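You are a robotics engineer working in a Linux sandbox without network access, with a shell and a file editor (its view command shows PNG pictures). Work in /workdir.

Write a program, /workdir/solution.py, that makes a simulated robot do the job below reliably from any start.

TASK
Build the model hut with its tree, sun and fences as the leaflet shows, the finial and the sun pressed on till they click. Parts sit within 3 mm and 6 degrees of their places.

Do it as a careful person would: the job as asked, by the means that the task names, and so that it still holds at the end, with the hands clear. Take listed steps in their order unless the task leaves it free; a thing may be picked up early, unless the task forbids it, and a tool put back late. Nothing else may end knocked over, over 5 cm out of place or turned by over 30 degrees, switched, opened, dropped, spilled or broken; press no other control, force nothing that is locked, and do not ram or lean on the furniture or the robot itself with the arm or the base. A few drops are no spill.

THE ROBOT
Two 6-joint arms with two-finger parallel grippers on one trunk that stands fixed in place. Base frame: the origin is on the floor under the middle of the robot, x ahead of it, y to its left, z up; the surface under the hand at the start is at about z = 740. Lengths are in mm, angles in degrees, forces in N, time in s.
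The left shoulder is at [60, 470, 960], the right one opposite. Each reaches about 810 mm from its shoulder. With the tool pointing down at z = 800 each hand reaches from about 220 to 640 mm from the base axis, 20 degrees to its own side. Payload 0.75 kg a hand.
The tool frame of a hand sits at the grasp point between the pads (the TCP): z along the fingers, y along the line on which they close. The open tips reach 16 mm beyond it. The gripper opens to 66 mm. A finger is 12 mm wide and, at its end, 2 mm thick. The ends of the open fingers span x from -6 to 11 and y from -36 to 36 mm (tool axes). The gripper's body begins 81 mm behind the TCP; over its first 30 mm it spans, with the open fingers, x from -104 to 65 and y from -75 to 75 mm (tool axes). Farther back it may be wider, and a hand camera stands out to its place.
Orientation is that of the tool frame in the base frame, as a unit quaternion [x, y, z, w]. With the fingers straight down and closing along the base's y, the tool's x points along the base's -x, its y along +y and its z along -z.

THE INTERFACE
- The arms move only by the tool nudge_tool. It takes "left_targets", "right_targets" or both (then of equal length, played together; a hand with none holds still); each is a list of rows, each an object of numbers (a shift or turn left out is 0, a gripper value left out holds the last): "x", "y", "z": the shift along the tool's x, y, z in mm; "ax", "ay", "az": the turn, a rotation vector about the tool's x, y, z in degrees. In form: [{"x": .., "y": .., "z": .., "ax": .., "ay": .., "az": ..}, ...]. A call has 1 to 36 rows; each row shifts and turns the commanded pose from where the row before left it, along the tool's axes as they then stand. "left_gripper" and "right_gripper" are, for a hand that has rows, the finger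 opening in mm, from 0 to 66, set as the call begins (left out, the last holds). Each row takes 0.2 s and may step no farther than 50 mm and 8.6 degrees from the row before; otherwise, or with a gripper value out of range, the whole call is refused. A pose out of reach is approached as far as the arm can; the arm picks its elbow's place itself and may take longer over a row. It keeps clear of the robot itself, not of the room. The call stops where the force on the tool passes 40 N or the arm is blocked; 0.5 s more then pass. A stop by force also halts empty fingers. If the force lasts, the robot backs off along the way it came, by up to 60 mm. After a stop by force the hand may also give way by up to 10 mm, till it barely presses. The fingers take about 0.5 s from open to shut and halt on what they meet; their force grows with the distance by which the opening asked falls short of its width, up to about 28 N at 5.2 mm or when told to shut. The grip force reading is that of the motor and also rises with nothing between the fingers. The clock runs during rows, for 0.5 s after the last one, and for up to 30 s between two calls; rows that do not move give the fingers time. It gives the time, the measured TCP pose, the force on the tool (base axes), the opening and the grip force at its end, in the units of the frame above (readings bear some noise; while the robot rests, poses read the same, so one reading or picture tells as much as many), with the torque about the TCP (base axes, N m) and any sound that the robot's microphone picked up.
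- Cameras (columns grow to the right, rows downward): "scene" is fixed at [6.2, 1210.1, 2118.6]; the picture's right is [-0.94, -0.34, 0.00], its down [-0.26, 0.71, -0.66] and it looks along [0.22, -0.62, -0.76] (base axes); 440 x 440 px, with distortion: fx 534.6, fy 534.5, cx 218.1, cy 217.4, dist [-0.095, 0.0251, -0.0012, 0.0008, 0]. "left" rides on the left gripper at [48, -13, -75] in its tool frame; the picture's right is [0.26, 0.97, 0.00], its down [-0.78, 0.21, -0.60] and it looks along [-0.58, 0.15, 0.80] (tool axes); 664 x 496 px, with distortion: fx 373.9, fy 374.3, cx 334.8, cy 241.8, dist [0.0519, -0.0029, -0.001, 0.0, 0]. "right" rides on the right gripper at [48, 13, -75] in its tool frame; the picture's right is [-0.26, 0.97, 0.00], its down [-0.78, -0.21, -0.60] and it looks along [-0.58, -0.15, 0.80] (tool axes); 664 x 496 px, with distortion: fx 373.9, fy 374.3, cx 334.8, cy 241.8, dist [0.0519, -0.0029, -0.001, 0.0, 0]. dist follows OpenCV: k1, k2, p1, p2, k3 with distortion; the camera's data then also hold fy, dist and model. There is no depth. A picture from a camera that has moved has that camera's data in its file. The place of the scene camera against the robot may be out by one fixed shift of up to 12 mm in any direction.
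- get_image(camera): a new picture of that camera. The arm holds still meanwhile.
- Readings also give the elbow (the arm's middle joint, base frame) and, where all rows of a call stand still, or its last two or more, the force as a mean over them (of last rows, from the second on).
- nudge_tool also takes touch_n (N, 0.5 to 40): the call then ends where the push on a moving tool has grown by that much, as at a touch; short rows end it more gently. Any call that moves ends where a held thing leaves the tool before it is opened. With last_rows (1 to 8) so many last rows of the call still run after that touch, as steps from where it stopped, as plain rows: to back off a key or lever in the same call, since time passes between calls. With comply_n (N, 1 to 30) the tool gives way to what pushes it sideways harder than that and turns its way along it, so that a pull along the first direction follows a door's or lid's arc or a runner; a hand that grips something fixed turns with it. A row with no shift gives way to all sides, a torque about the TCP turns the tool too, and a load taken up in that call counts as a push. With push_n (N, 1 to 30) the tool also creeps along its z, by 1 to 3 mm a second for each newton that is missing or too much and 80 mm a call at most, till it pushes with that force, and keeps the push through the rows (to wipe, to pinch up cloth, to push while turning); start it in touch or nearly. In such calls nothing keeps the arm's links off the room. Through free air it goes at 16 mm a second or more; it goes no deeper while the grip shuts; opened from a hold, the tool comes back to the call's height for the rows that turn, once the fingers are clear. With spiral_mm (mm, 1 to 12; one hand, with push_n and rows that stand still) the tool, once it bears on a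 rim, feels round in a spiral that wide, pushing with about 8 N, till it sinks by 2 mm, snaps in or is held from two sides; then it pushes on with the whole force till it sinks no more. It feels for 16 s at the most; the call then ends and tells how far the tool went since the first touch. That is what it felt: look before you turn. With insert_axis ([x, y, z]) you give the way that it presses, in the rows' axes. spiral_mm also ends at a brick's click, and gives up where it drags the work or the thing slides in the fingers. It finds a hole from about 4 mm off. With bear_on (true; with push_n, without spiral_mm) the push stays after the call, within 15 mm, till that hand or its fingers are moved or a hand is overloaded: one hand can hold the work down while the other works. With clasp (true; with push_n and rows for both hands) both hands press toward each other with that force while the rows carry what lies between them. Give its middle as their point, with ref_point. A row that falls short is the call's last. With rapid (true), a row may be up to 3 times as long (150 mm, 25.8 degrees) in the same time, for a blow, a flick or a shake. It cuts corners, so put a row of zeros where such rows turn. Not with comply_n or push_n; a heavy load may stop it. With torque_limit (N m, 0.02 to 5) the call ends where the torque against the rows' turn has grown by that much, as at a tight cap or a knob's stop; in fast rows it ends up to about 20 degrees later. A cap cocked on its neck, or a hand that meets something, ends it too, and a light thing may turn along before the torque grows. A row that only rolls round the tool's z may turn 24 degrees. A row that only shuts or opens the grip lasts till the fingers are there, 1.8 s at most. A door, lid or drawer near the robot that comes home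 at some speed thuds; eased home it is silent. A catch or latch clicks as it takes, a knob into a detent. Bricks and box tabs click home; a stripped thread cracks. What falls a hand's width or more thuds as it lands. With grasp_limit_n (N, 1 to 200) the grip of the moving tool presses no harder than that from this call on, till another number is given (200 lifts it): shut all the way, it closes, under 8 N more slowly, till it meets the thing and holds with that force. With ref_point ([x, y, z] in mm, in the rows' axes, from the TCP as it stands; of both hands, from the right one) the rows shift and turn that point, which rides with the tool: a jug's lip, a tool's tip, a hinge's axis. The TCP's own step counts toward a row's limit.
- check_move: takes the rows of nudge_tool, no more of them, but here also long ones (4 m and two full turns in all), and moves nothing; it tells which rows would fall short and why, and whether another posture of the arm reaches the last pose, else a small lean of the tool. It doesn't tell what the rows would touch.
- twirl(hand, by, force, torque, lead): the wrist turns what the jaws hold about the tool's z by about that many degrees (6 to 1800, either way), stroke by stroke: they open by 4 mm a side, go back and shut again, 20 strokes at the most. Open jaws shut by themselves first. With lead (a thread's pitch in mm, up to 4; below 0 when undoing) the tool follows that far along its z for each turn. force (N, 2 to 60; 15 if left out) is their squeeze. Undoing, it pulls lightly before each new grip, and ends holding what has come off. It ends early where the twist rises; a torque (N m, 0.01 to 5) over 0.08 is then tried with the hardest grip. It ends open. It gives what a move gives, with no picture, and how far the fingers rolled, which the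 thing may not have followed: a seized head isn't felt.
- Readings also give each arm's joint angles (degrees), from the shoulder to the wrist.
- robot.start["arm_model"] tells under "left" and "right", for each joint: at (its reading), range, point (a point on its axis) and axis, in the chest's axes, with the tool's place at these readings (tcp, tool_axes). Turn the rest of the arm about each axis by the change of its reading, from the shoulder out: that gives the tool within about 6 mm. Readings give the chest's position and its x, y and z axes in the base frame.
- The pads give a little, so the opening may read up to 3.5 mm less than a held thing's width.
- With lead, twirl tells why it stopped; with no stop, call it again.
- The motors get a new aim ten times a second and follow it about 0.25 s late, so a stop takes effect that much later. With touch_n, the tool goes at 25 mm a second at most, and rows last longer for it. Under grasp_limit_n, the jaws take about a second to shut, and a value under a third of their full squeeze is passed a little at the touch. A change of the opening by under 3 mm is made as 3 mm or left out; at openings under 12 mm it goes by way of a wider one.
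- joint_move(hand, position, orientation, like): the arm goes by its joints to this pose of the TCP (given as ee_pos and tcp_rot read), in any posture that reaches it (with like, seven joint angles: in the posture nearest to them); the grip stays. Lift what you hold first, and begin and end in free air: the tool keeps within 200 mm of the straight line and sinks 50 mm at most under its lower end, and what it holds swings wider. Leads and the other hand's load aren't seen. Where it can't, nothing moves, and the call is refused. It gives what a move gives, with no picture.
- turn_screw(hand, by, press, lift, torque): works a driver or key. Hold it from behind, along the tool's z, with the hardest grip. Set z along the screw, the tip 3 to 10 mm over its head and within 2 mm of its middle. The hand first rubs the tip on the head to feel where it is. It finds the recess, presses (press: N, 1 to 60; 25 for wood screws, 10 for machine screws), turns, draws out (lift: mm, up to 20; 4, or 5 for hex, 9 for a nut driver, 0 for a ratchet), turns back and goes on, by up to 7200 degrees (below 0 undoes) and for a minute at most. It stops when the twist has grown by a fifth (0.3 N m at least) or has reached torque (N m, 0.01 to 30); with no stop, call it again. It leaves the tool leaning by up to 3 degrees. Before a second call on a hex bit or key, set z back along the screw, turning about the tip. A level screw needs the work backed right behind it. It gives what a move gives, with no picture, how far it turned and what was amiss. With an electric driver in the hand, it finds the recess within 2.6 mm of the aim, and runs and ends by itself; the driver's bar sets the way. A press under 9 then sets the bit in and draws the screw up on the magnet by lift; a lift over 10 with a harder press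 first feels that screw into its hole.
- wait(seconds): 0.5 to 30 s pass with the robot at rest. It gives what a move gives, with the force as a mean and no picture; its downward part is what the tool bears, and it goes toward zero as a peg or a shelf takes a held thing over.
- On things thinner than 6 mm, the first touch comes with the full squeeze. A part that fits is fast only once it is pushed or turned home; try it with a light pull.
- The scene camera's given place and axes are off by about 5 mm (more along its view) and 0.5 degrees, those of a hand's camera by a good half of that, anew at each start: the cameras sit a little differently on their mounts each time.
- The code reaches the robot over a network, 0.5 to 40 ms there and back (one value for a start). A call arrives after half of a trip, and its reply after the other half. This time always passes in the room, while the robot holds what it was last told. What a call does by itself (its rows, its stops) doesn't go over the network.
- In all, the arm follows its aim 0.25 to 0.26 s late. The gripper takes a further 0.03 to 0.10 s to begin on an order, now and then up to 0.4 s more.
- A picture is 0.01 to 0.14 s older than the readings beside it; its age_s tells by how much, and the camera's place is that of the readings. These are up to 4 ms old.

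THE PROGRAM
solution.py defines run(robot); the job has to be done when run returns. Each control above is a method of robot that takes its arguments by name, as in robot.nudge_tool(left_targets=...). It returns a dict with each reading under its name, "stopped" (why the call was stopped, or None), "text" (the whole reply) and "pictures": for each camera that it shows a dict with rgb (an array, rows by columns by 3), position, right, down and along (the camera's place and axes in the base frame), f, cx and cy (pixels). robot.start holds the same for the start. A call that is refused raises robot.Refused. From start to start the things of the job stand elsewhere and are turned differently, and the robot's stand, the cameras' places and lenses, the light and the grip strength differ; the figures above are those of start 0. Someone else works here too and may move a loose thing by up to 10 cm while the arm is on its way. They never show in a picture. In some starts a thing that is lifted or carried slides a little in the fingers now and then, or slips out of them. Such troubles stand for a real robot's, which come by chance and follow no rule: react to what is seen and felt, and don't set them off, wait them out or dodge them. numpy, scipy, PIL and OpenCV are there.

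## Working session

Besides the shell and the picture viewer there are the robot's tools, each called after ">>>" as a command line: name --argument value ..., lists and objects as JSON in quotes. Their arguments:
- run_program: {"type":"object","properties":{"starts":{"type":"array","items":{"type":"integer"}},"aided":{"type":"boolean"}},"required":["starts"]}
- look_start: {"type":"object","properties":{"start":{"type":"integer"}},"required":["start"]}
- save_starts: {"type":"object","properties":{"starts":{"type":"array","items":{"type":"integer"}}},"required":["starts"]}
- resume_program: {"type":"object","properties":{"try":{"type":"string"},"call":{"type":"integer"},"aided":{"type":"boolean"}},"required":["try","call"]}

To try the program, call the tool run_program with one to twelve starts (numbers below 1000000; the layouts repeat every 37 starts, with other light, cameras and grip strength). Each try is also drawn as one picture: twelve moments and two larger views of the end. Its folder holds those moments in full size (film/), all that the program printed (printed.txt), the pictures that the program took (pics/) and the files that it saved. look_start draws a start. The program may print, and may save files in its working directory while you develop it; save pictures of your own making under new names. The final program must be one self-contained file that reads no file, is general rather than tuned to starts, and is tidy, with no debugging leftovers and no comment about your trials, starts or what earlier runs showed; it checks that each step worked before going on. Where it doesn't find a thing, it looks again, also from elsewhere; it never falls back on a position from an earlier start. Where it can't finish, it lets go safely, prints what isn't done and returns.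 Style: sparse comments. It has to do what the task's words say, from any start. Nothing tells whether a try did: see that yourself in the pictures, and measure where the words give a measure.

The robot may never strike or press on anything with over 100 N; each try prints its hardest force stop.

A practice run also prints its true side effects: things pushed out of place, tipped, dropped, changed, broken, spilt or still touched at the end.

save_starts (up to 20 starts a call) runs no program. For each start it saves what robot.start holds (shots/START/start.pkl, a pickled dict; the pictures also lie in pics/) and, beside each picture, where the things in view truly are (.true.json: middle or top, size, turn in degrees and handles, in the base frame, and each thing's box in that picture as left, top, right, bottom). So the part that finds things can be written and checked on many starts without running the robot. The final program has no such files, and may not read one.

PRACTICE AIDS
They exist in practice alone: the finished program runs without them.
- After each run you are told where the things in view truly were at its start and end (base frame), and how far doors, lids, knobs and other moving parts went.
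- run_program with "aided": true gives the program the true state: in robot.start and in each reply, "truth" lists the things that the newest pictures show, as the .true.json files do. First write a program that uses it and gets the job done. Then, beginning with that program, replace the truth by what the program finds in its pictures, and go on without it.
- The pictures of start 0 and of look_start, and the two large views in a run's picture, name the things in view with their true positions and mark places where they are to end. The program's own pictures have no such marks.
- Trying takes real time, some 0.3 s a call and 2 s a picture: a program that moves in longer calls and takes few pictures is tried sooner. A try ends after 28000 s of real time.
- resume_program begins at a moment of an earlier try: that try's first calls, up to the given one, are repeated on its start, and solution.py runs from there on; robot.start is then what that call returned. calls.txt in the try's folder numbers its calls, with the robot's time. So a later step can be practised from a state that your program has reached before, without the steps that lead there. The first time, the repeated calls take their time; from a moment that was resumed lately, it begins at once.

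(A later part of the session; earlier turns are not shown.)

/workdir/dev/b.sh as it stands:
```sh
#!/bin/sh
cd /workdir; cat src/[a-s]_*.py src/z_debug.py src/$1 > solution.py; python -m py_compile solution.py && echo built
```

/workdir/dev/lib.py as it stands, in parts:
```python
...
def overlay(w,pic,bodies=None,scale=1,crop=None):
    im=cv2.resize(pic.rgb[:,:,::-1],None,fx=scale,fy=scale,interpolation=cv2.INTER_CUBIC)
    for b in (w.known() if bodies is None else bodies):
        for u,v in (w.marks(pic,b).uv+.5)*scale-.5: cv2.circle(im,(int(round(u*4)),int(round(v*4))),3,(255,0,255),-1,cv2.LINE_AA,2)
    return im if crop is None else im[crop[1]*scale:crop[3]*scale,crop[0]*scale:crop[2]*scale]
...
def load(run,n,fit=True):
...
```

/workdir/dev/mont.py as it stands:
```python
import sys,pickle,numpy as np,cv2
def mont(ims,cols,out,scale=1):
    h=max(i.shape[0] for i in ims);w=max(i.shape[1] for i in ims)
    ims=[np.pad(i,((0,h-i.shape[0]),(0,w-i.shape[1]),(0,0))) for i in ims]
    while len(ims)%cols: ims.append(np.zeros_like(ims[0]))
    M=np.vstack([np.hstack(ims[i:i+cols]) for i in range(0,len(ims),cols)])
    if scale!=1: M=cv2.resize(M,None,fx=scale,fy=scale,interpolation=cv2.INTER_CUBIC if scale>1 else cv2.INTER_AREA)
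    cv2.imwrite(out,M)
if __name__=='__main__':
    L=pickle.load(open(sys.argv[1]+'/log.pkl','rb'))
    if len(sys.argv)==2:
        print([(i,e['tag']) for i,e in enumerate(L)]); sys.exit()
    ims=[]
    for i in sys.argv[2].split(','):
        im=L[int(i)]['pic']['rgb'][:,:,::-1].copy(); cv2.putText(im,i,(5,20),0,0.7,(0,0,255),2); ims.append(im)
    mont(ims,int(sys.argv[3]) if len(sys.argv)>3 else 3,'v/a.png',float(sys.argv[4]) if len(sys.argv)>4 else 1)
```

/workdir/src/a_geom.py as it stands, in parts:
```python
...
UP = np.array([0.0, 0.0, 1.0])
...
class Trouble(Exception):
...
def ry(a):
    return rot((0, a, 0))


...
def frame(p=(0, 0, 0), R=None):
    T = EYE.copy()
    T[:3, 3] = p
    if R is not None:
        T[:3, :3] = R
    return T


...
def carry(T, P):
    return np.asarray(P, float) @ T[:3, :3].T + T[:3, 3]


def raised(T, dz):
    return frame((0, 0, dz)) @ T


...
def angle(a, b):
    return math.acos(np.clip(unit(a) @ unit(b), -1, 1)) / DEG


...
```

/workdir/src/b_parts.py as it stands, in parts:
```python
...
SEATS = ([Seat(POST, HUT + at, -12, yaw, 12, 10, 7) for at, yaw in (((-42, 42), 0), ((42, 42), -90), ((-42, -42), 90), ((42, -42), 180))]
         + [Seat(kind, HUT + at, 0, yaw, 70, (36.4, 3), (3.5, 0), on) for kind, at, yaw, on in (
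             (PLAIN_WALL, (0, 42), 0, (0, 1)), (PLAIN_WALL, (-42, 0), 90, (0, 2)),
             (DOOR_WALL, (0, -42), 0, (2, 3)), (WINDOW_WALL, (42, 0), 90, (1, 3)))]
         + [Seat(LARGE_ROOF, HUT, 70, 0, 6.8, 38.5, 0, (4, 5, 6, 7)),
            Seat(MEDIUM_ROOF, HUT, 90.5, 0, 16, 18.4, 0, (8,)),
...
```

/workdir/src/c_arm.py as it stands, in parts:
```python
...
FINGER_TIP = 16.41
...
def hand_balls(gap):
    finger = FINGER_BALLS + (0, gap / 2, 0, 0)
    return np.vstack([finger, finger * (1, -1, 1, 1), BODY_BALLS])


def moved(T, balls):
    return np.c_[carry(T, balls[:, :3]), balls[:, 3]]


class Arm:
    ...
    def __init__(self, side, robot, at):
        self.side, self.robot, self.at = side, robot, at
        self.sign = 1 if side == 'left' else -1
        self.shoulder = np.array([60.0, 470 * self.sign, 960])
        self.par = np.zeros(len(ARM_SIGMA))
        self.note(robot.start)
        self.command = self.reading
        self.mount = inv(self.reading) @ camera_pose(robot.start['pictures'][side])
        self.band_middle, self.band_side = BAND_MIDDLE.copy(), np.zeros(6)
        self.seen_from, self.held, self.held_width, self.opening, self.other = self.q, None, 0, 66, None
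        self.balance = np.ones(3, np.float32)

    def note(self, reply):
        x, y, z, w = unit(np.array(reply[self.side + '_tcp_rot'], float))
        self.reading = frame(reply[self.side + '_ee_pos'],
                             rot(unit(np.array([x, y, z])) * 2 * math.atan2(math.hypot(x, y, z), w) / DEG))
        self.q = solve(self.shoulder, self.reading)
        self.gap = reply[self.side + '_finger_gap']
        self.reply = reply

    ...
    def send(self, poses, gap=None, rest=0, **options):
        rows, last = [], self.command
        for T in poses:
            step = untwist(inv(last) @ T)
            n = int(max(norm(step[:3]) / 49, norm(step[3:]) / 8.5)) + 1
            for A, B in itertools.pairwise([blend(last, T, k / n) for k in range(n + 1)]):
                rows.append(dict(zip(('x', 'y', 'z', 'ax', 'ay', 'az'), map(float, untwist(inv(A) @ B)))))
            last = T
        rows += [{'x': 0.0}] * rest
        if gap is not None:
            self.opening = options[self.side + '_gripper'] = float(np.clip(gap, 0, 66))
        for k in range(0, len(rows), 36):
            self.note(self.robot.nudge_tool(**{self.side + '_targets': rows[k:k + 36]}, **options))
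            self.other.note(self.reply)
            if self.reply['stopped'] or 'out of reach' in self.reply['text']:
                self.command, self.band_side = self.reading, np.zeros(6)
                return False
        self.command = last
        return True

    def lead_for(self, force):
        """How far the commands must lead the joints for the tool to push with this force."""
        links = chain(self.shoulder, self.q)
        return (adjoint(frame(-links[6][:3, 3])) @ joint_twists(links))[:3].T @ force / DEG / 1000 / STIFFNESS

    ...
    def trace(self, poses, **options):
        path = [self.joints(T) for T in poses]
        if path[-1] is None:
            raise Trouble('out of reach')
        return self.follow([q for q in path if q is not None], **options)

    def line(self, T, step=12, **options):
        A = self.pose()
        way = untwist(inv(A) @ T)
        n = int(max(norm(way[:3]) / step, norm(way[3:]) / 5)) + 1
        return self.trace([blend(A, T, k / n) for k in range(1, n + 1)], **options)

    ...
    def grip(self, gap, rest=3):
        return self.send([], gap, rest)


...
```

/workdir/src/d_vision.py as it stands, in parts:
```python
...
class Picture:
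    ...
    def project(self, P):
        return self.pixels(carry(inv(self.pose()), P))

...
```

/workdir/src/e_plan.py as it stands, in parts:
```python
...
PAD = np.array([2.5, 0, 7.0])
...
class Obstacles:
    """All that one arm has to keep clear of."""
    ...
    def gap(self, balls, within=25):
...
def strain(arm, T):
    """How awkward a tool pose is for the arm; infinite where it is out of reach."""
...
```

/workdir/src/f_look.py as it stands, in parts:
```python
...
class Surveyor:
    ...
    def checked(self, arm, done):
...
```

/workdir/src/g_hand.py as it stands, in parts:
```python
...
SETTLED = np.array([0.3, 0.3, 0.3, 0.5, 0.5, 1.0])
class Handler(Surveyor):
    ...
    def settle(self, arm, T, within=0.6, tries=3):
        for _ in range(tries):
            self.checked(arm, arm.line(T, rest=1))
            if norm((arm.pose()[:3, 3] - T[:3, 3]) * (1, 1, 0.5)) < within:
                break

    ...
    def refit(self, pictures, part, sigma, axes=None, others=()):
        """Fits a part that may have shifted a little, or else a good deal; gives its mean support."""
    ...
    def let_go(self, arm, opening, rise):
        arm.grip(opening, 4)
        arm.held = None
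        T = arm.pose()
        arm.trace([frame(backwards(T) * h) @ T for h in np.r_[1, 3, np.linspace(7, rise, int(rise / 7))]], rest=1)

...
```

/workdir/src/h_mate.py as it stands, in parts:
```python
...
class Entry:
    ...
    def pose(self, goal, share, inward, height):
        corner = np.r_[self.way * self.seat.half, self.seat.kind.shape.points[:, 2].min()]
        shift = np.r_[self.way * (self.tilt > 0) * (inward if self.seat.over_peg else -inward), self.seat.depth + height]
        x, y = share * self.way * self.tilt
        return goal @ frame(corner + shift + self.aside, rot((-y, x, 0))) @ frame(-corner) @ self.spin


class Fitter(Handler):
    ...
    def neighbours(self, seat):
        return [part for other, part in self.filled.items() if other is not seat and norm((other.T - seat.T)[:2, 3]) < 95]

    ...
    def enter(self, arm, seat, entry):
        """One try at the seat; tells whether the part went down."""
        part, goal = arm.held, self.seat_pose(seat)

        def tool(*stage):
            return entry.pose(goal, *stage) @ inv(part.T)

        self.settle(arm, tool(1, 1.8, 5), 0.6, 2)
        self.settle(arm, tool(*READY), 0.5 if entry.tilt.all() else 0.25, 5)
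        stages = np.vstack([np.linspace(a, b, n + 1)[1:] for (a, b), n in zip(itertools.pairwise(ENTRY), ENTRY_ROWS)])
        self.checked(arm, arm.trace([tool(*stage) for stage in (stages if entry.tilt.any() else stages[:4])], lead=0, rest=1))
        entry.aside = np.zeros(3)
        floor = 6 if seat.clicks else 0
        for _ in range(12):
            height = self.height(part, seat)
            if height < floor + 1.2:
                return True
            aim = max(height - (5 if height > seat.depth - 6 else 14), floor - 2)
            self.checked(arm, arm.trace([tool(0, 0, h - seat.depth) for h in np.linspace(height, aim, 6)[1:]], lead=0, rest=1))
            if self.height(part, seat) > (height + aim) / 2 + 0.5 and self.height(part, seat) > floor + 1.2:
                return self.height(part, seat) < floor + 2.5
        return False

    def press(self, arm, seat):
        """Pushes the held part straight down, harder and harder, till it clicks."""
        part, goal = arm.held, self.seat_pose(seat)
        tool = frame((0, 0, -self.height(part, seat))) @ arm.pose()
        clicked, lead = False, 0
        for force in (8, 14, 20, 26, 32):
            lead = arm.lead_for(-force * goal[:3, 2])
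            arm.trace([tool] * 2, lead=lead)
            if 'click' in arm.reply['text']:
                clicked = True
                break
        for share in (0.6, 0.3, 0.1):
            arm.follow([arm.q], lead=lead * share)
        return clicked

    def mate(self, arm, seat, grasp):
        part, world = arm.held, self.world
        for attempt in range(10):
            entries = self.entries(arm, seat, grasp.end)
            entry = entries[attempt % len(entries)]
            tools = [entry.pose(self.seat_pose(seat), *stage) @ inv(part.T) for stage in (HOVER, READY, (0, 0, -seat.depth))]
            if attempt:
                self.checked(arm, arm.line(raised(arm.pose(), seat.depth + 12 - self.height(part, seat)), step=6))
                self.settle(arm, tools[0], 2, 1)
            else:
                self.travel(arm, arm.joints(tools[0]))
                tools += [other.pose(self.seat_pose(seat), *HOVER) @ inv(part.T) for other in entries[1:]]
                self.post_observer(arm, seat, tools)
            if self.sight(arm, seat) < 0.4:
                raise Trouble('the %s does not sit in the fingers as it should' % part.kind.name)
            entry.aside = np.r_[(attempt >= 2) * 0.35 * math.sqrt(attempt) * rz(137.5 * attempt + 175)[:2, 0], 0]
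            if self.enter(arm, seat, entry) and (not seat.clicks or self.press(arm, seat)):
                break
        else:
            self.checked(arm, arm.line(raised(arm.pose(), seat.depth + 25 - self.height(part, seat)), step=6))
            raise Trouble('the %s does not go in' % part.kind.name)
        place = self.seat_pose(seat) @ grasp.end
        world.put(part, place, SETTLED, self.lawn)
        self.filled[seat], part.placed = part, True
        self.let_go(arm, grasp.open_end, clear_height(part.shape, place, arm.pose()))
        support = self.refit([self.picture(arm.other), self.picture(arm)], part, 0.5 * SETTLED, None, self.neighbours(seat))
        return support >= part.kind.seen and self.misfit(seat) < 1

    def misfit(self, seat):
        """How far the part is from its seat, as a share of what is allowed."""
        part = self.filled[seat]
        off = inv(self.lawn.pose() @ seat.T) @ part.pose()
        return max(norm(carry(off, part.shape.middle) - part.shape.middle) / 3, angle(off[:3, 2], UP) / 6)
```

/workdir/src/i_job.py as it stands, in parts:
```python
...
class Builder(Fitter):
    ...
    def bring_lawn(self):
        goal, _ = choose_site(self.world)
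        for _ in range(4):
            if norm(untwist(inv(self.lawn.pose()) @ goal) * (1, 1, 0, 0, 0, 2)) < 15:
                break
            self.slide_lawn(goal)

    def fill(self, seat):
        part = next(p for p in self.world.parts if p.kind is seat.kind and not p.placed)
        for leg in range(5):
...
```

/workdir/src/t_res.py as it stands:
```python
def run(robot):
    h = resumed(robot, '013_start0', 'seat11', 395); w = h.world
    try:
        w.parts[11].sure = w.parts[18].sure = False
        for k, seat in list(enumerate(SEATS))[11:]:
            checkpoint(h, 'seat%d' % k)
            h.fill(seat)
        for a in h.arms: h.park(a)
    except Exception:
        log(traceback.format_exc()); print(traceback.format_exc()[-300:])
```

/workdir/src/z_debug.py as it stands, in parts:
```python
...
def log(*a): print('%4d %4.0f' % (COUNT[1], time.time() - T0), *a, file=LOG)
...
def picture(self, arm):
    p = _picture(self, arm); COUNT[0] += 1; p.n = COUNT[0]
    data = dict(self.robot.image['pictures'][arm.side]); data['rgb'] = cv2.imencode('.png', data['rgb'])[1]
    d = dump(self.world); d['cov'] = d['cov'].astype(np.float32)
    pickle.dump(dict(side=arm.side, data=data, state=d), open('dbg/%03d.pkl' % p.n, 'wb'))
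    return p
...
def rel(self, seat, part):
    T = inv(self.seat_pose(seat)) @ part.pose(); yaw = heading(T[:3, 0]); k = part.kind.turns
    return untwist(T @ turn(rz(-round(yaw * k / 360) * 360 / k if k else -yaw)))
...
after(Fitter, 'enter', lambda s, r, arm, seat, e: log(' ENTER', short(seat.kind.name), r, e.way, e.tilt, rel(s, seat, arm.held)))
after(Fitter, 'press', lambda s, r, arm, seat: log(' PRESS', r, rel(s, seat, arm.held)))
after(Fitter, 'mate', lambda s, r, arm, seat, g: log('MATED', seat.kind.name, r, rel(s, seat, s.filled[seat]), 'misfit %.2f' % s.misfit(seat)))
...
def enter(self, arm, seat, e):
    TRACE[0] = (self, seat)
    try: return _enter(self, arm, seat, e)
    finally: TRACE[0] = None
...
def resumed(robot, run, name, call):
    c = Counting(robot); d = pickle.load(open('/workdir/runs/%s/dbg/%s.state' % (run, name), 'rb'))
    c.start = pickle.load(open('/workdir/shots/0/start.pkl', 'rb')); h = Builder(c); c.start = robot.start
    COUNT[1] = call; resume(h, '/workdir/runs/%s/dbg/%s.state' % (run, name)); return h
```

View /workdir/v/a.png

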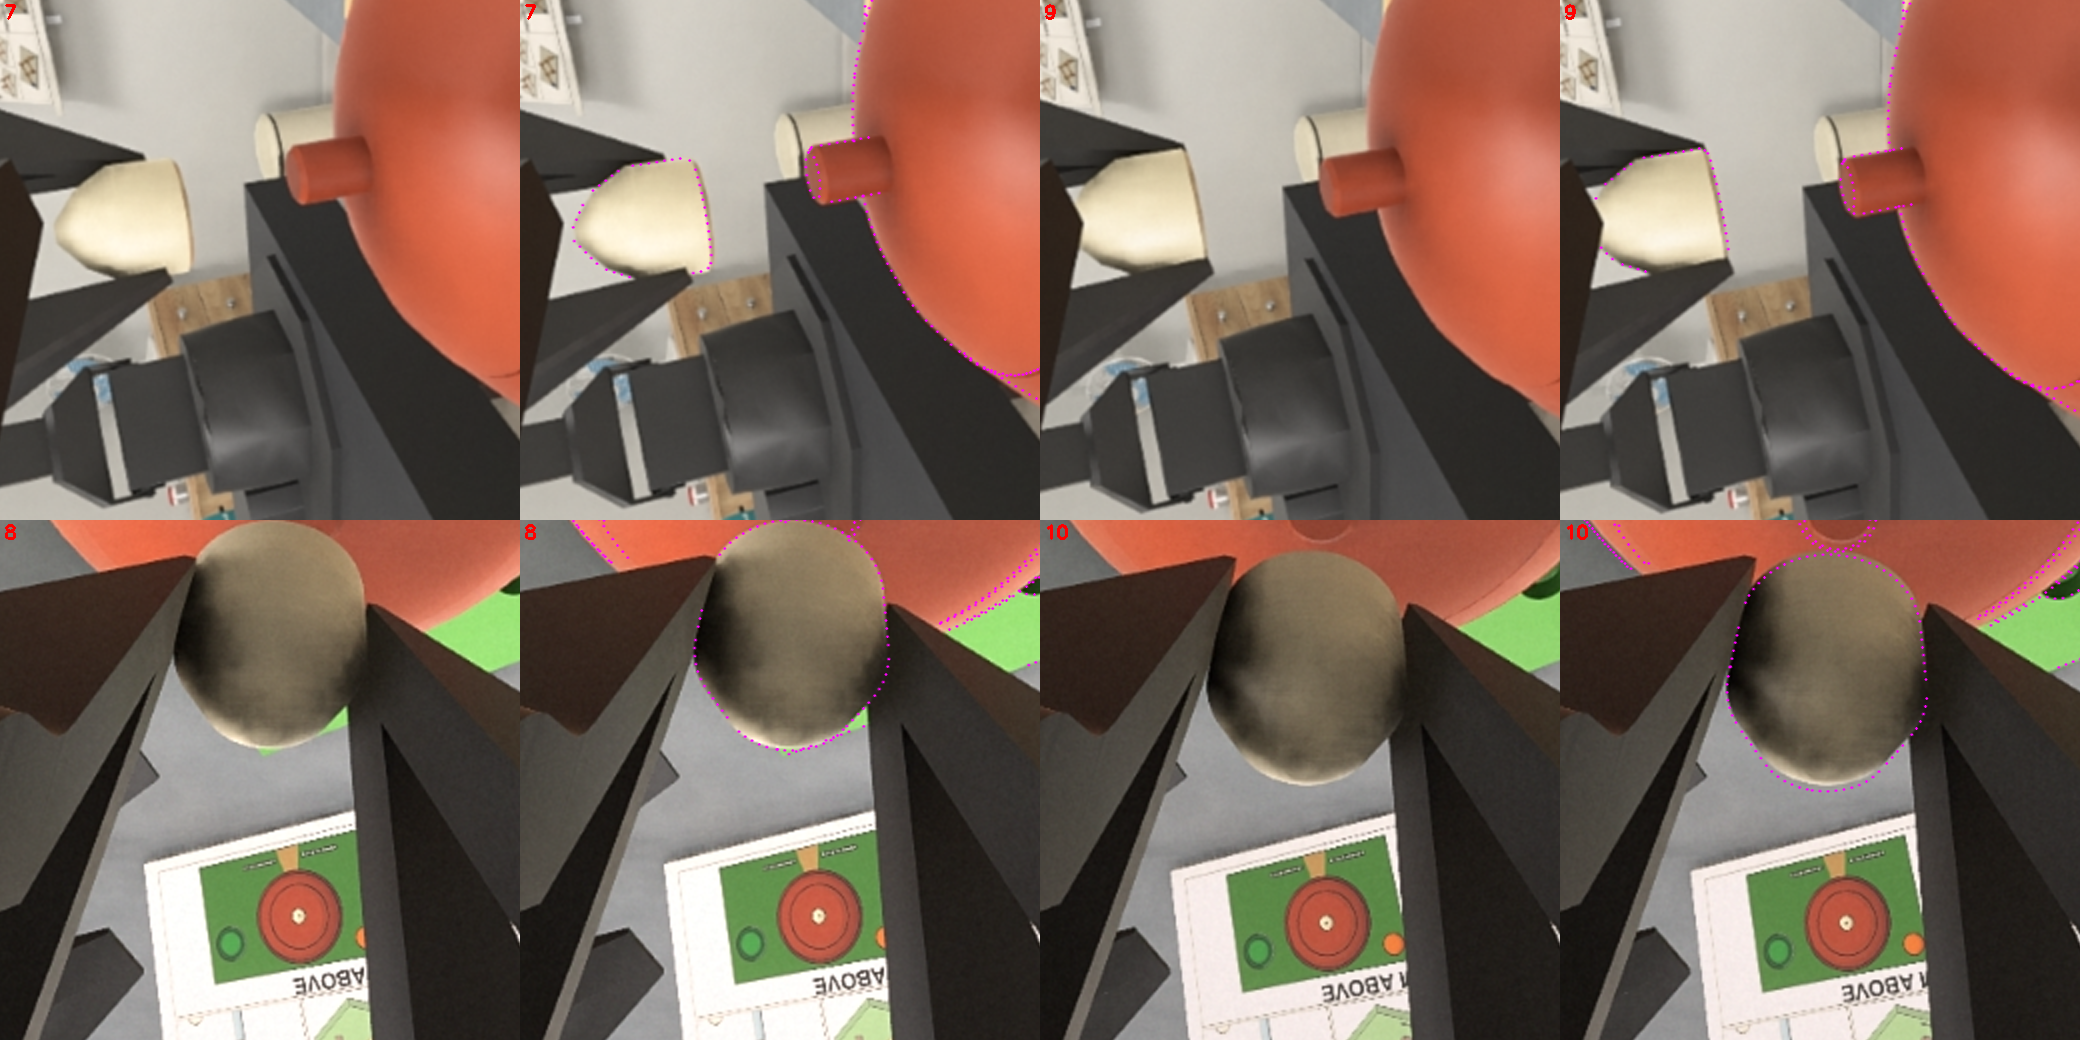

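```bash
cd /workdir && python - <<'E'
def sub(p,a,b):
    s=open(p).read(); assert a in s,(p,a); open(p,'w').write(s.replace(a,b))
p='src/h_mate.py'; s=open(p).read()
old=s[s.index("        floor = 6 if seat.clicks else 0"):s.index("    def mate(")]
new='''        for _ in range(12):
            height = self.height(part, seat)
            if height < 1.2:
                return True
            aim = max(height - (5 if height > seat.depth - 6 else 14), -2)
            self.checked(arm, arm.trace([tool(0, 0, h - seat.depth) for h in np.linspace(height, aim, 6)[1:]], lead=0, rest=1))
            if self.height(part, seat) > (height + aim) / 2 + 0.5:
                break
        return self.height(part, seat) < (6 if seat.clicks else 3)

    def press(self, arm, seat):
        """Pushes a part down with the fingertips astride its top, harder and harder, till it clicks."""
        part = self.filled[seat]
        opening = 0.35 * part.kind.holds[0][2]
        top = carry(part.pose(), (0, 0, part.shape.points[:, 2].max() - 1.5))
        obstacles, options = Obstacles(self.world, arm, [part]), []
        for R in (arm.pose()[:3, :3] @ ry(a) for a in range(-70, 71, 5)):
            T = frame(top - R @ (3.5 - np.clip(16 * R[2, 0], -4.5, 4.5), 0, FINGER_TIP), R)
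            if R[2, 2] < -0.3 and obstacles.gap(moved(raised(T, -5), hand_balls(opening))) > 2:
                options.append((strain(arm, raised(T, 15)) + (angle(R[:, 2], -UP) / 20) ** 2, T))
        cost, T = min(options, key=lambda o: o[0], default=(np.inf, None))
        if cost == np.inf:
            raise Trouble('no way to press the %s' % part.kind.name)
        self.checked(arm, arm.line(raised(T, 15)))
        arm.grip(opening, 4)
        self.settle(arm, raised(T, 6))
        self.checked(arm, arm.line(T, step=2, lead=0))
        for force in (6, 12, 17, 22, 27, 32, 37):
            lead = arm.lead_for(-force * UP)
            if not arm.trace([T] * 2, lead=lead, rest=1) or arm.clicked or arm.pose()[2, 3] < T[2, 3] - 9:
                break
        arm.trace([T], lead=lead / 2)
        arm.trace([raised(T, h) for h in (0, 4, 10, 18, 25)], rest=1)

'''
s=s.replace(old,new)
s=s.replace("if self.enter(arm, seat, entry) and (not seat.clicks or self.press(arm, seat)):","if self.enter(arm, seat, entry):")
s=s.replace("""        part, world = arm.held, self.world
        for attempt in range(10):""","""        part, world, arm.clicked = arm.held, self.world, False
        for attempt in range(10):""")
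s=s.replace("""        support = self.refit([self.picture(arm.other), self.picture(arm)], part, 0.5 * SETTLED, None, self.neighbours(seat))
        return support >= part.kind.seen and self.misfit(seat) < 1
""","""        for _ in range(4):
            support = self.refit([self.picture(arm.other), self.picture(arm)], part, 0.5 * SETTLED, None, self.neighbours(seat))
            if arm.clicked or not seat.clicks:
                break
            self.press(arm, seat)
        return support >= part.kind.seen and self.misfit(seat) < 1
""")
open(p,'w').write(s)
sub('src/c_arm.py',"""            self.other.note(self.reply)
""","""            self.other.note(self.reply)
            self.clicked |= 'click' in self.reply['text']
""")
sub('src/c_arm.py',"        self.balance = np.ones(3, np.float32)","        self.balance, self.clicked = np.ones(3, np.float32), False")
sub('src/z_debug.py',"log(' PRESS', r, rel(s, seat, arm.held))","log(' PRESS', arm.clicked)")
E
dev/b.sh t_res.py
```

```text
built
```

>>> resume_program --try "013_start0" --call 395

```text
start 0: the program ran to its end; ended at 1091 s after 226 calls; force stops 0; side effects: hut crown is still touched; picture: runs/016_start0/film.png
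truly, at the start (base frame, mm): model lawn middle [465.0, 174.0, 753.0], turned 0.0 degrees; grooved corner post middle [354.0, 531.0, 789.0], turned -90.0 degrees; grooved corner post middle [354.0, 475.0, 789.0], turned -90.0 degrees; grooved corner post middle [354.0, 419.0, 789.0], turned -90.0 degrees; grooved corner post middle [353.0, 363.0, 789.0], turned -90.0 degrees; door wall middle [492.0, 501.0, 783.0], turned -90.0 degrees; window wall middle [491.0, 391.0, 783.0], turned -90.0 degrees; plain wall middle [567.0, 500.0, 783.0], turned -90.0 degrees; plain wall middle [566.0, 390.0, 783.0], turned -90.0 degrees; picket fence middle [420.0, 502.0, 770.0], turned -90.0 degrees; picket fence middle [419.0, 392.0, 770.0], turned -90.0 degrees; large roof tier middle [532.0, -151.0, 772.0], turned -93.0 degrees; medium roof tier middle [379.0, -135.0, 776.0], turned -93.0 degrees; small roof tier middle [339.0, -323.0, 773.0], turned -145.0 degrees; tree trunk middle [443.0, -292.0, 801.0], turned -93.0 degrees; large tree crown middle [501.0, -284.0, 769.0], turned -93.0 degrees
truly, at the end (base frame, mm): model lawn middle [419.0, 177.0, 753.0], turned 1.0 degrees; grooved corner post middle [439.0, 153.0, 795.0], turned 91.0 degrees; grooved corner post middle [439.0, 237.0, 795.0], turned -179.0 degrees; grooved corner post middle [354.0, 237.0, 795.0], turned -89.0 degrees; door wall middle [398.0, 153.0, 801.0], turned 1.0 degrees; window wall middle [439.0, 195.0, 801.0], turned -89.0 degrees; plain wall middle [396.0, 237.0, 801.0], turned -180.0 degrees; picket fence middle [419.0, 502.0, 770.0], turned -90.0 degrees; picket fence middle [419.0, 392.0, 770.0], turned -90.0 degrees; large roof tier middle [397.0, 194.0, 850.0], turned 15.0 degrees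; medium roof tier middle [397.0, 194.0, 875.0], turned -179.0 degrees; small roof tier middle [397.0, 193.0, 897.0], turned 36.0 degrees; tree trunk middle [527.0, 218.0, 809.0], turned -46.0 degrees; large tree crown middle [526.0, 218.0, 901.0], turned 15.0 degrees; small tree crown middle [661.0, -204.0, 753.0], turned 107.0 degrees; sun pole middle [290.0, 248.0, 829.0], turned -120.0 degrees
 File "solution.py", line 2019, in g
    r = f(self, *a, **k); note(self, r, *a, **k); return r
  File "solution.py", line 1919, in mate
    raise Trouble('the %s does not sit in the fingers as it should' % part.kind.name)
<run_path>.Trouble: the large crown does not sit in the fingers as it should
```

```bash
cd /workdir && tail -n +14 runs/016_start0/log.txt | cut -c1-200 | grep -v '    at' | head -120
```

```text
 427   41  held 22.9 [-1.35 -0.24 -1.62 -1.29 -2.09  0.32]
 431   52    pic 7 r tra:100 fin:84 lr:73 mr:73 sr:80
 431   52    pic 8 l law:99 tra:96 tra:100 fin:59 lr:94 mr:69 sr:57
 431   53    pic 7 r tra:100 fin:19 lr:65 mr:75 sr:77
 431   54    pic 8 l law:99 tra:100 tra:100 fin:60 lr:71 mr:66 sr:68
 431   54  sight 0.72 hold [ -2.99   0.29 -20.1 ] rel [-2.26 -0.59 41.1  -1.26 -0.67 -0.  ] sd [0.26 0.19 0.17 0.42 0.62 1.21] seat [ 1.41 -0.95  0.85]
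 441   67  ENTER fin True [0.71 0.71] [0 0] [ 1.15 -0.85  0.37 -0.12 -0.19  0.  ]
 445   71    pic 9 r law:40 tra:100 fin:77 lr:49 mr:67 sr:64
 445   71    pic 10 l law:99 tra:100 tra:89 fin:100 lr:84 mr:51 sr:81
 452   77     lead [ 0.    0.57  0.44 -0.03  0.    0.  ] err [ 0.48  0.33 -1.59] F [-1.0, 1.9, 5.4] [-0.12, -0.23, -0.04] 8.2
 453   78     lead [ 0.    1.14  0.87 -0.05 -0.02  0.  ] err [-0.02  0.62 -1.89] F [4.7, -3.9, 3.3] [-0.04, -0.03, 0.03] 8.3
 454   80     lead [ 0.    1.61  1.23 -0.07 -0.02 -0.  ] err [-0.31  0.62 -1.77] F [5.3, -5.0, 6.5] [0.12, 0.07, -0.06] 8.3
 455   81     lead [ 0.    2.09  1.59 -0.09 -0.02  0.  ] err [-0.7   0.8  -1.87] F [1.7, -0.5, 6.8] [-0.22, -0.23, 0.01] 8.3
 456   83     lead [ 0.    2.56  1.95 -0.1  -0.05 -0.  ] err [-0.93  1.2  -2.32] F [6.3, -2.5, 11.9] [-0.06, 0.08, 0.02] 8.6
 457   84     lead [ 0.    3.03  2.31 -0.13 -0.08 -0.  ] err [-1.13  1.49 -2.63] F [5.6, -3.5, 16.9] [0.05, 0.14, 0.02] 9.0
 458   86     lead [ 0.    3.5   2.66 -0.15 -0.11  0.  ] err [-1.83  1.97 -3.84] F [7.5, -4.5, 21.1] [0.09, 0.09, 0.05] 9.3
 459   87     lead [ 0.    1.75  1.33 -0.07 -0.06  0.  ] err [-1.52  1.68 -4.03] F [3.6, -3.3, 7.2] [0.01, 0.15, 0.05] 9.4
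 460   89 REPLY stopped in row 3 (left hand): the held thing left the tool; the commanded pose is now the measured one ["left joints allow a turn about the tool's z of: [170.0, -170.0]", 'stopped in r
 460   89  PRESS False
 462   91    pic 11 r law:67 tra:100 fin:43 lr:41 mr:35 sr:64
 462   91    pic 12 l law:100 tra:61 tra:89 fin:100 lr:98 mr:67 sr:89
 462   92    pic 11 r law:77 tra:100 fin:90 lr:64 mr:32 sr:57
 462   92    pic 12 l law:100 tra:63 tra:95 fin:100 lr:92 mr:65 sr:89
 469   97     lead [ 0.    0.57  0.44 -0.02  0.02  0.  ] err [-0.05  0.24 -1.62] F [-4.2, 3.7, 2.7] [-0.1, -0.13, 0.0] 8.2
 470   98     lead [ 0.    1.14  0.87 -0.06  0.01 -0.  ] err [-0.72  0.41 -2.01] F [8.6, -5.0, 3.6] [0.03, 0.13, 0.0] 8.2
 471  100     lead [ 0.    1.61  1.23 -0.06 -0.    0.  ] err [-0.63  0.82 -2.32] F [7.7, -6.2, 9.2] [0.11, 0.25, 0.03] 8.3
 472  101     lead [ 0.    2.08  1.59 -0.09  0.    0.  ] err [-1.05  1.41 -2.75] F [9.8, -7.1, 12.7] [0.03, 0.2, 0.0] 8.8
 473  103     lead [ 0.    2.55  1.95 -0.12 -0.    0.  ] err [-1.35  1.4  -2.75] F [3.8, -1.8, 12.4] [-0.08, -0.23, -0.03] 9.0
 474  104     lead [ 0.    3.02  2.31 -0.14 -0.    0.  ] err [-1.76  1.79 -2.96] F [4.2, -1.4, 16.7] [-0.18, -0.24, -0.03] 9.3
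 475  106     lead [ 0.    3.49  2.67 -0.16 -0.03  0.  ] err [-1.96  2.09 -3.25] F [7.6, -3.7, 28.0] [-0.11, -0.05, 0.02] 9.8
 476  107     lead [ 0.    1.74  1.33 -0.08 -0.01  0.  ] err [-1.96  1.89 -3.25] F [-3.9, 4.7, 13.6] [-0.2, -0.17, 0.0] 9.9
 477  108 REPLY stopped in row 3 (left hand): the held thing left the tool; the commanded pose is now the measured one ["left joints allow a turn about the tool's z of: [170.0, -170.0]", 'stopped in r
 477  108  PRESS False
 479  110    pic 13 r law:67 tra:100 fin:80 lr:23 mr:42 sr:66
 479  110    pic 14 l law:100 tra:48 tra:89 fin:100 lr:100 mr:50 sr:66
 485  115     lead [ 0.    0.57  0.44 -0.03  0.01  0.  ] err [-0.82  0.67 -2.  ] F [-1.1, 2.7, 3.9] [0.1, 0.1, 0.02] 8.6
 486  117     lead [ 0.    1.13  0.87 -0.05 -0.   -0.  ] err [-0.62  0.57 -2.29] F [7.0, -5.6, 4.1] [0.13, 0.25, 0.0] 8.8
 487  118     lead [ 0.    1.61  1.23 -0.08  0.01  0.  ] err [-2.54  2.63 -1.75] F [3.0, -2.1, 2.7] [0.1, 0.19, 0.03] 8.5
 488  120     lead [ 0.    2.07  1.58 -0.09 -0.05 -0.  ] err [-2.06  2.03 -3.37] F [-3.5, 3.8, 14.2] [-0.09, -0.06, 0.01] 10.6
 489  121     lead [ 0.    2.54  1.94 -0.13 -0.05 -0.  ] err [-2.06  2.03 -3.27] F [2.6, -0.5, 14.9] [-0.04, -0.09, 0.02] 10.1
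 490  123     lead [ 0.    3.01  2.3  -0.15 -0.05  0.  ] err [-2.24  2.03 -3.25] F [2.8, 0.2, 17.9] [0.0, -0.09, -0.02] 10.1
 491  124     lead [ 0.    3.48  2.66 -0.17 -0.05 -0.  ] err [-2.52  2.53 -3.52] F [2.9, 0.1, 20.2] [-0.2, -0.26, 0.0] 10.1
 492  126     lead [ 0.    1.74  1.33 -0.08 -0.03 -0.  ] err [-2.42  2.33 -3.34] F [-5.5, 5.8, 13.5] [-0.24, -0.21, -0.02] 9.9
 493  127 REPLY stopped in row 3 (left hand): the held thing left the tool; the commanded pose is now the measured one ["left joints allow a turn about the tool's z of: [170.0, -170.0]", 'stopped in r
 493  127  PRESS False
 495  129    pic 15 r law:82 tra:100 fin:90 lr:41 mr:22 sr:51
 495  130    pic 16 l law:100 tra:71 tra:81 fin:100 lr:89 mr:32 sr:53
 502  135     lead [ 0.    0.57  0.44 -0.03  0.01  0.  ] err [-0.23  1.15 -1.66] F [-1.0, 0.5, 2.1] [-0.1, -0.12, -0.01] 9.0
 503  136     lead [ 0.    1.13  0.87 -0.06  0.   -0.  ] err [-0.33  1.05 -1.76] F [-1.7, 1.9, -0.5] [0.0, -0.07, 0.0] 8.8
 504  137     lead [ 0.    1.61  1.23 -0.08  0.   -0.  ] err [-0.64  0.84 -1.86] F [0.4, 1.2, 1.3] [-0.11, -0.21, -0.04] 9.0
 505  139     lead [ 0.    2.08  1.59 -0.11  0.01 -0.  ] err [-1.68  1.51 -2.22] F [0.7, -0.6, 3.6] [-0.12, -0.24, 0.0] 9.0
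 506  141     lead [ 0.    2.55  1.95 -0.14 -0.04 -0.  ] err [-1.88  1.71 -2.41] F [2.1, 0.0, 14.8] [0.09, 0.14, 0.0] 7.7
 507  143     lead [ 0.    3.01  2.31 -0.17 -0.02  0.  ] err [-2.09  2.09 -3.77] F [1.8, -0.3, 23.5] [0.08, 0.14, 0.0] 10.7
 508  145     lead [ 0.    3.48  2.65 -0.19 -0.1  -0.  ] err [-2.06  1.9  -3.82] F [5.1, -1.5, 25.5] [0.13, 0.07, 0.0] 10.7
 509  146     lead [ 0.    1.74  1.33 -0.1  -0.05 -0.  ] err [-2.16  1.7  -2.9 ] F [2.3, -0.7, 7.1] [-0.03, -0.12, 0.01] 9.1
 510  148 REPLY stopped in row 3 (left hand): the held thing left the tool; the commanded pose is now the measured one ["left joints allow a turn about the tool's z of: [170.0, -170.0]", 'stopped in r
 510  148  PRESS False
 510  148 MATED finial True [-0.71 -0.52 -0.95 -0.45 -0.45  0.  ] misfit 0.43
 510  148 CHECKPOINT seat12 call 510
 510  148 TAKE pole left cost 1.3 lean 10 [ 0.  0. 70.] 12 28 28 from [535.6 451.9 746. ] yaw -0 tilt 0.0 to [298. 253. 754.]
 513  155    pic 17 l law:100 tra:100 pol:92
 521  163    pic 18 l law:100 tra:98 pol:100
 521  163  held 10.6 [ 1.4  -0.04  1.18 -0.11 -0.09  0.19]
 525  171    pic 19 r law:100 tra:100 pol:96 pos:95 pw:100
 525  172    pic 20 l law:93 tra:100 pol:100
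 525  172  sight 0.98 hold [-15.85   0.26 -77.82] rel [ 1.55  2.72 36.57  7.4   6.24 -0.07] sd [0.19 0.19 0.5  0.11 0.14 1.27] seat [0. 0. 0.]
 535  188  ENTER pol True [ 0.71 -0.71] [10 10] [ 0.21 -0.15 -1.04  0.17 -0.01 -0.  ]
 539  195    pic 21 r law:95 tra:100 pol:90 pos:92 pw:100
 539  195    pic 22 l law:96 tra:100 tra:82 pol:99 pos:86 pw:88
 539  195 MATED pole True [-0.14  0.05  0.28  0.06  0.03 -0.  ] misfit 0.10
 539  195 CHECKPOINT seat13 call 539
 539  198 TAKE trunk right cost 1.3 lean 10 [ 0.  0. 55.] 18 34 34 from [ 452.5 -287.1  746. ] yaw -3 tilt 0.0 to [335. -75. 758.]
 542  204    pic 23 r tra:100 tru:89
 551  211    pic 24 r tra:100 tru:98
 551  211  held 16.6 [-0.2  -0.2  -0.66 -0.53 -0.22  0.04]
 553  215    pic 25 r law:99 tra:100 tra:97 tru:100
 560  221    pic 26 r law:100 tra:100 tra:97 tru:95
 560  221  set down
 560  221 TAKE trunk left cost 1.5 lean 20 [ 0.  0. 55.] 18 34 34 from [335.3 -74.2 757.9] yaw 60 tilt 0.2 to [535. 225. 754.]
 563  226    pic 27 l tra:42 tru:99
 572  233    pic 28 l tra:30 tru:98
 572  233  held 16.6 [ 0.46  0.09  0.98 -0.14 -0.12 -0.27]
 576  242    pic 29 r law:98 tra:100 tru:99 pos:100 ww:96
 576  242    pic 30 l law:96 tru:100
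 576  242  sight 0.99 hold [-21.77   0.13 -59.38] rel [-0.89  2.22 38.41  8.38 -0.39 -0.28] sd [0.19 0.15 0.17 0.1  0.13 1.16] seat [0. 0. 0.]
 581  254  ENTER tru True [-0. -1.] [9 9] [ 0.98 -1.68  0.96 -0.55 -0.17 -0.  ]
 585  262    pic 31 r law:98 tra:99 tru:96 pos:100 ww:100
 585  262    pic 32 l law:96 tru:98
 585  262 MATED trunk True [-0.08  0.07  0.16 -0.12 -0.08  0.  ] misfit 0.10
 585  262 CHECKPOINT seat14 call 585
 585  266 TAKE large crown right cost 1.7 lean 0 [ 0.  0. 14.] 55 66 66 from [ 511.3 -277.9  758. ] yaw -3 tilt 0.0 to [320.   0. 740.]
 588  275    pic 33 r tra:99 lc:87
 596  283    pic 34 r tra:99 lc:81
 596  283  held 54.1 [-0.06  0.14 -1.13 -0.19  0.7   0.05]
 598  288    pic 35 r law:33 tra:100 lc:69
 598  289    pic 35 r law:26 tra:100 lc:71
 605  298    pic 36 r law:99 tra:100 lc:79
 605  298  set down
 605  298 TAKE large crown left cost 1.7 lean 10 [ 0.  0. 14.] 55 66 66 from [319.5   0.1 739.7] yaw 75 tilt 0.2 to [535. 225. 828.]
 608  308    pic 37 l tra:36 lc:81
 617  317    pic 38 l tra:45 lc:80
 617  317  held 54.2 [-1.53 -0.11 -1.84  0.19  0.45 -0.69]
 621  331    pic 39 r law:100 tra:100 lc:31 pos:100 tru:90
 621  331    pic 40 l law:97 tra:100 lc:41 tru:84
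 621  332    pic 39 r law:98 tra:100 lc:29 pos:100 tru:91
 621  332    pic 40 l law:97 tra:100 lc:33 tru:87
 621  332  sight 0.36 hold [ -3.56  -0.24 -18.91] rel [-2.09  0.08 61.46 -0.48  0.   -0.  ] sd [0.6  0.26 0.54 0.36 1.21 0.98] seat [-0.23  0.22  0.12]
 621  332 Traceback (most recent call last):
  File "solution.py", line 2069, in run
    h.fill(seat)
    ~~~~~~^^^^^^
  File "solution.py", line 1970, in fill
    return self.mate(grasp.arm, seat, grasp)
           ~~~~~~~~~^^^^^^^^^^^^^^^^^^^^^^^^
  File "solution.py", line 2019, in g
    r = f(self, *a, **k); note(self, r, *a, **k); return r
  File "solution.py", line 1919, in mate
    raise Trouble('the %s does not sit in the fingers as it should' % part.kind.name)
<run_path>.Trouble: the large crown does not sit in the fingers as it should
```

```bash
cd /workdir && grep REPLY runs/016_start0/log.txt | head -1; cat runs/016_start0/printed.txt | tail -3; python - <<'E'
import sys; sys.path.insert(0,'/workdir/dev')
from lib import *
ims=[]
for n,idx,half in ((9,15,45),(11,15,45),(15,15,45),(39,17,90),(40,17,135)):
    w,p=load('016_start0',n); part=w.parts[idx]; sc=270/half
    u,v=p.project(carry(part.pose(),part.shape.middle)[None])[0]
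    for bodies in ([],None):
        im=cv2.copyMakeBorder(overlay(w,p,bodies,sc),600,600,600,600,0); a,b=int(600+(v-half)*sc),int(600+(u-half)*sc)
        ims.append(im[a:a+540,b:b+540].copy())
mont([ims[k] for k in (0,1,2,4,6,7,8,9)],4,'v/a.png')
E
```

```text
 460   89 REPLY stopped in row 3 (left hand): the held thing left the tool; the commanded pose is now the measured one ["left joints allow a turn about the tool's z of: [170.0, -170.0]", 'stopped in row 3 (left hand): the held thing left the tool; the commanded pose is now the measured one']
    raise Trouble('the %s does not sit in the fingers as it should' % part.kind.name)
<run_path>.Trouble: the large crown does not sit in the fingers as it should
```

View /workdir/v/a.png

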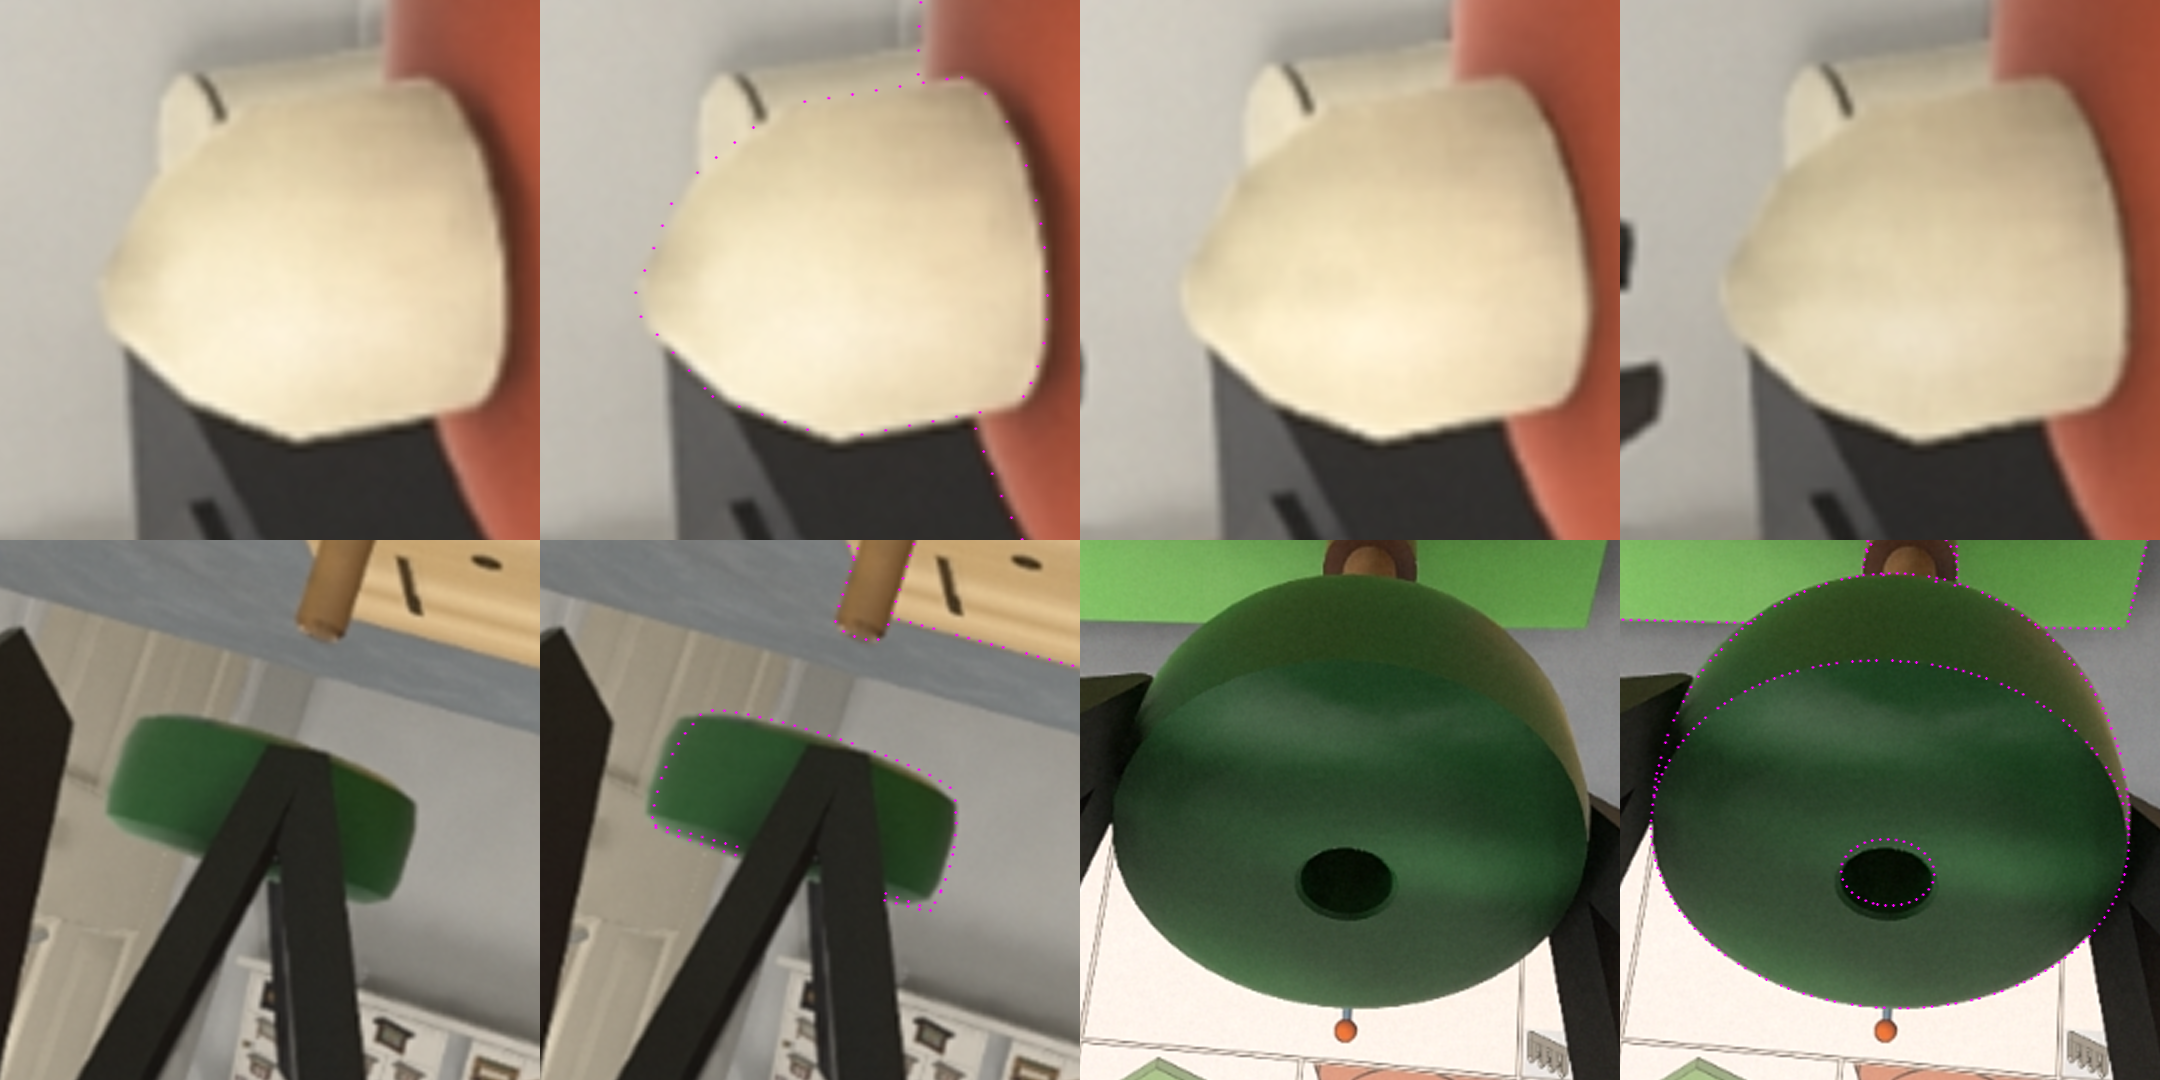

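```bash
cd /workdir && cat > src/t_exp.py <<'E'
def run(robot):
    h = resumed(robot, '016_start0', 'seat12', 510); w = h.world
    try:
        seat = SEATS[11]; part = h.filled[seat]; arm = h.arms[0]
        R = arm.pose()[:3, :3]
        def pull():
            arm.line(frame(carry(part.pose(), (0, 0, 45)) - R @ PAD, R)); arm.grip(40, 4)
            T = frame(carry(part.pose(), (0, 0, 15)) - R @ PAD, R)
            h.settle(arm, raised(T, 15)); h.settle(arm, T); arm.grip(0, 5); log('gap', arm.gap)
            h.picture(arm.other)
            T = arm.pose(); arm.trace([raised(T, z) for z in (1, 2, 4, 6, 7)], rest=2); log(arm.reply['text'])
            h.picture(arm.other)
            arm.trace([raised(T, z) for z in (5, 3, 1, 0, -0.5)], rest=2, lead=0); log(arm.reply['text'][-200:])
            h.let_go(arm, 40, 30)
        pull()
        top = carry(part.pose(), (0, 0, 26.5)); T = frame(top - R @ (3.5, 0, FINGER_TIP), R)
        arm.line(raised(T, 10)); arm.grip(4, 5); h.settle(arm, raised(T, 5)); arm.line(T, step=2, lead=0)
        for f in (10, 20, 30):
            arm.send([], None, 12, push_n=f); log(arm.reply['text']); log(list(arm.reply))
        arm.command = arm.reading
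        arm.line(raised(T, 20)); arm.line(raised(T, 25))
        pull()
    except Exception:
        log(traceback.format_exc()); print(traceback.format_exc()[-300:])
E
dev/b.sh t_exp.py; sed -n 505,512p runs/016_start0/calls.txt
```

```text
built
505 882.0 s nudge_tool
506 883.7 s nudge_tool
507 885.3 s nudge_tool
508 886.4 s nudge_tool
509 887.6 s nudge_tool
510 889.1 s nudge_tool
511 896.4 s nudge_tool
512 900.8 s nudge_tool
```

>>> resume_program --try "016_start0" --call 510

```text
start 0: the program ran to its end; ended at 937 s after 36 calls; force stops 0; side effects: none; picture: runs/017_start0/film.png
truly, at the start (base frame, mm): model lawn middle [465.0, 174.0, 753.0], turned 0.0 degrees; grooved corner post middle [354.0, 531.0, 789.0], turned -90.0 degrees; grooved corner post middle [354.0, 475.0, 789.0], turned -90.0 degrees; grooved corner post middle [354.0, 419.0, 789.0], turned -90.0 degrees; grooved corner post middle [353.0, 363.0, 789.0], turned -90.0 degrees; door wall middle [492.0, 501.0, 783.0], turned -90.0 degrees; window wall middle [491.0, 391.0, 783.0], turned -90.0 degrees; plain wall middle [567.0, 500.0, 783.0], turned -90.0 degrees; plain wall middle [566.0, 390.0, 783.0], turned -90.0 degrees; picket fence middle [420.0, 502.0, 770.0], turned -90.0 degrees; picket fence middle [419.0, 392.0, 770.0], turned -90.0 degrees; large roof tier middle [532.0, -151.0, 772.0], turned -93.0 degrees; medium roof tier middle [379.0, -135.0, 776.0], turned -93.0 degrees; small roof tier middle [339.0, -323.0, 773.0], turned -145.0 degrees; tree trunk middle [443.0, -292.0, 801.0], turned -93.0 degrees; large tree crown middle [501.0, -284.0, 769.0], turned -93.0 degrees
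truly, at the end (base frame, mm): model lawn middle [419.0, 177.0, 753.0], turned 1.0 degrees; grooved corner post middle [440.0, 153.0, 795.0], turned 90.0 degrees; grooved corner post middle [356.0, 152.0, 795.0], turned 0.0 degrees; grooved corner post middle [439.0, 237.0, 795.0], turned -179.0 degrees; grooved corner post middle [354.0, 237.0, 795.0], turned -89.0 degrees; plain wall middle [355.0, 195.0, 801.0], turned -89.0 degrees; plain wall middle [396.0, 237.0, 801.0], turned -180.0 degrees; picket fence middle [420.0, 502.0, 770.0], turned -90.0 degrees; picket fence middle [419.0, 392.0, 770.0], turned -90.0 degrees; large roof tier middle [399.0, 193.0, 851.0], turned 15.0 degrees; medium roof tier middle [399.0, 193.0, 876.0], turned -179.0 degrees; small roof tier middle [400.0, 193.0, 898.0], turned 36.0 degrees; tree trunk middle [441.0, -293.0, 801.0], turned -93.0 degrees; small tree crown middle [661.0, -204.0, 753.0], turned 107.0 degrees; sun pole middle [529.0, 446.0, 821.0], turned -90.0 degrees; roof finial middle [400.0, 193.0, 912.0], turned 44.0 degrees
```

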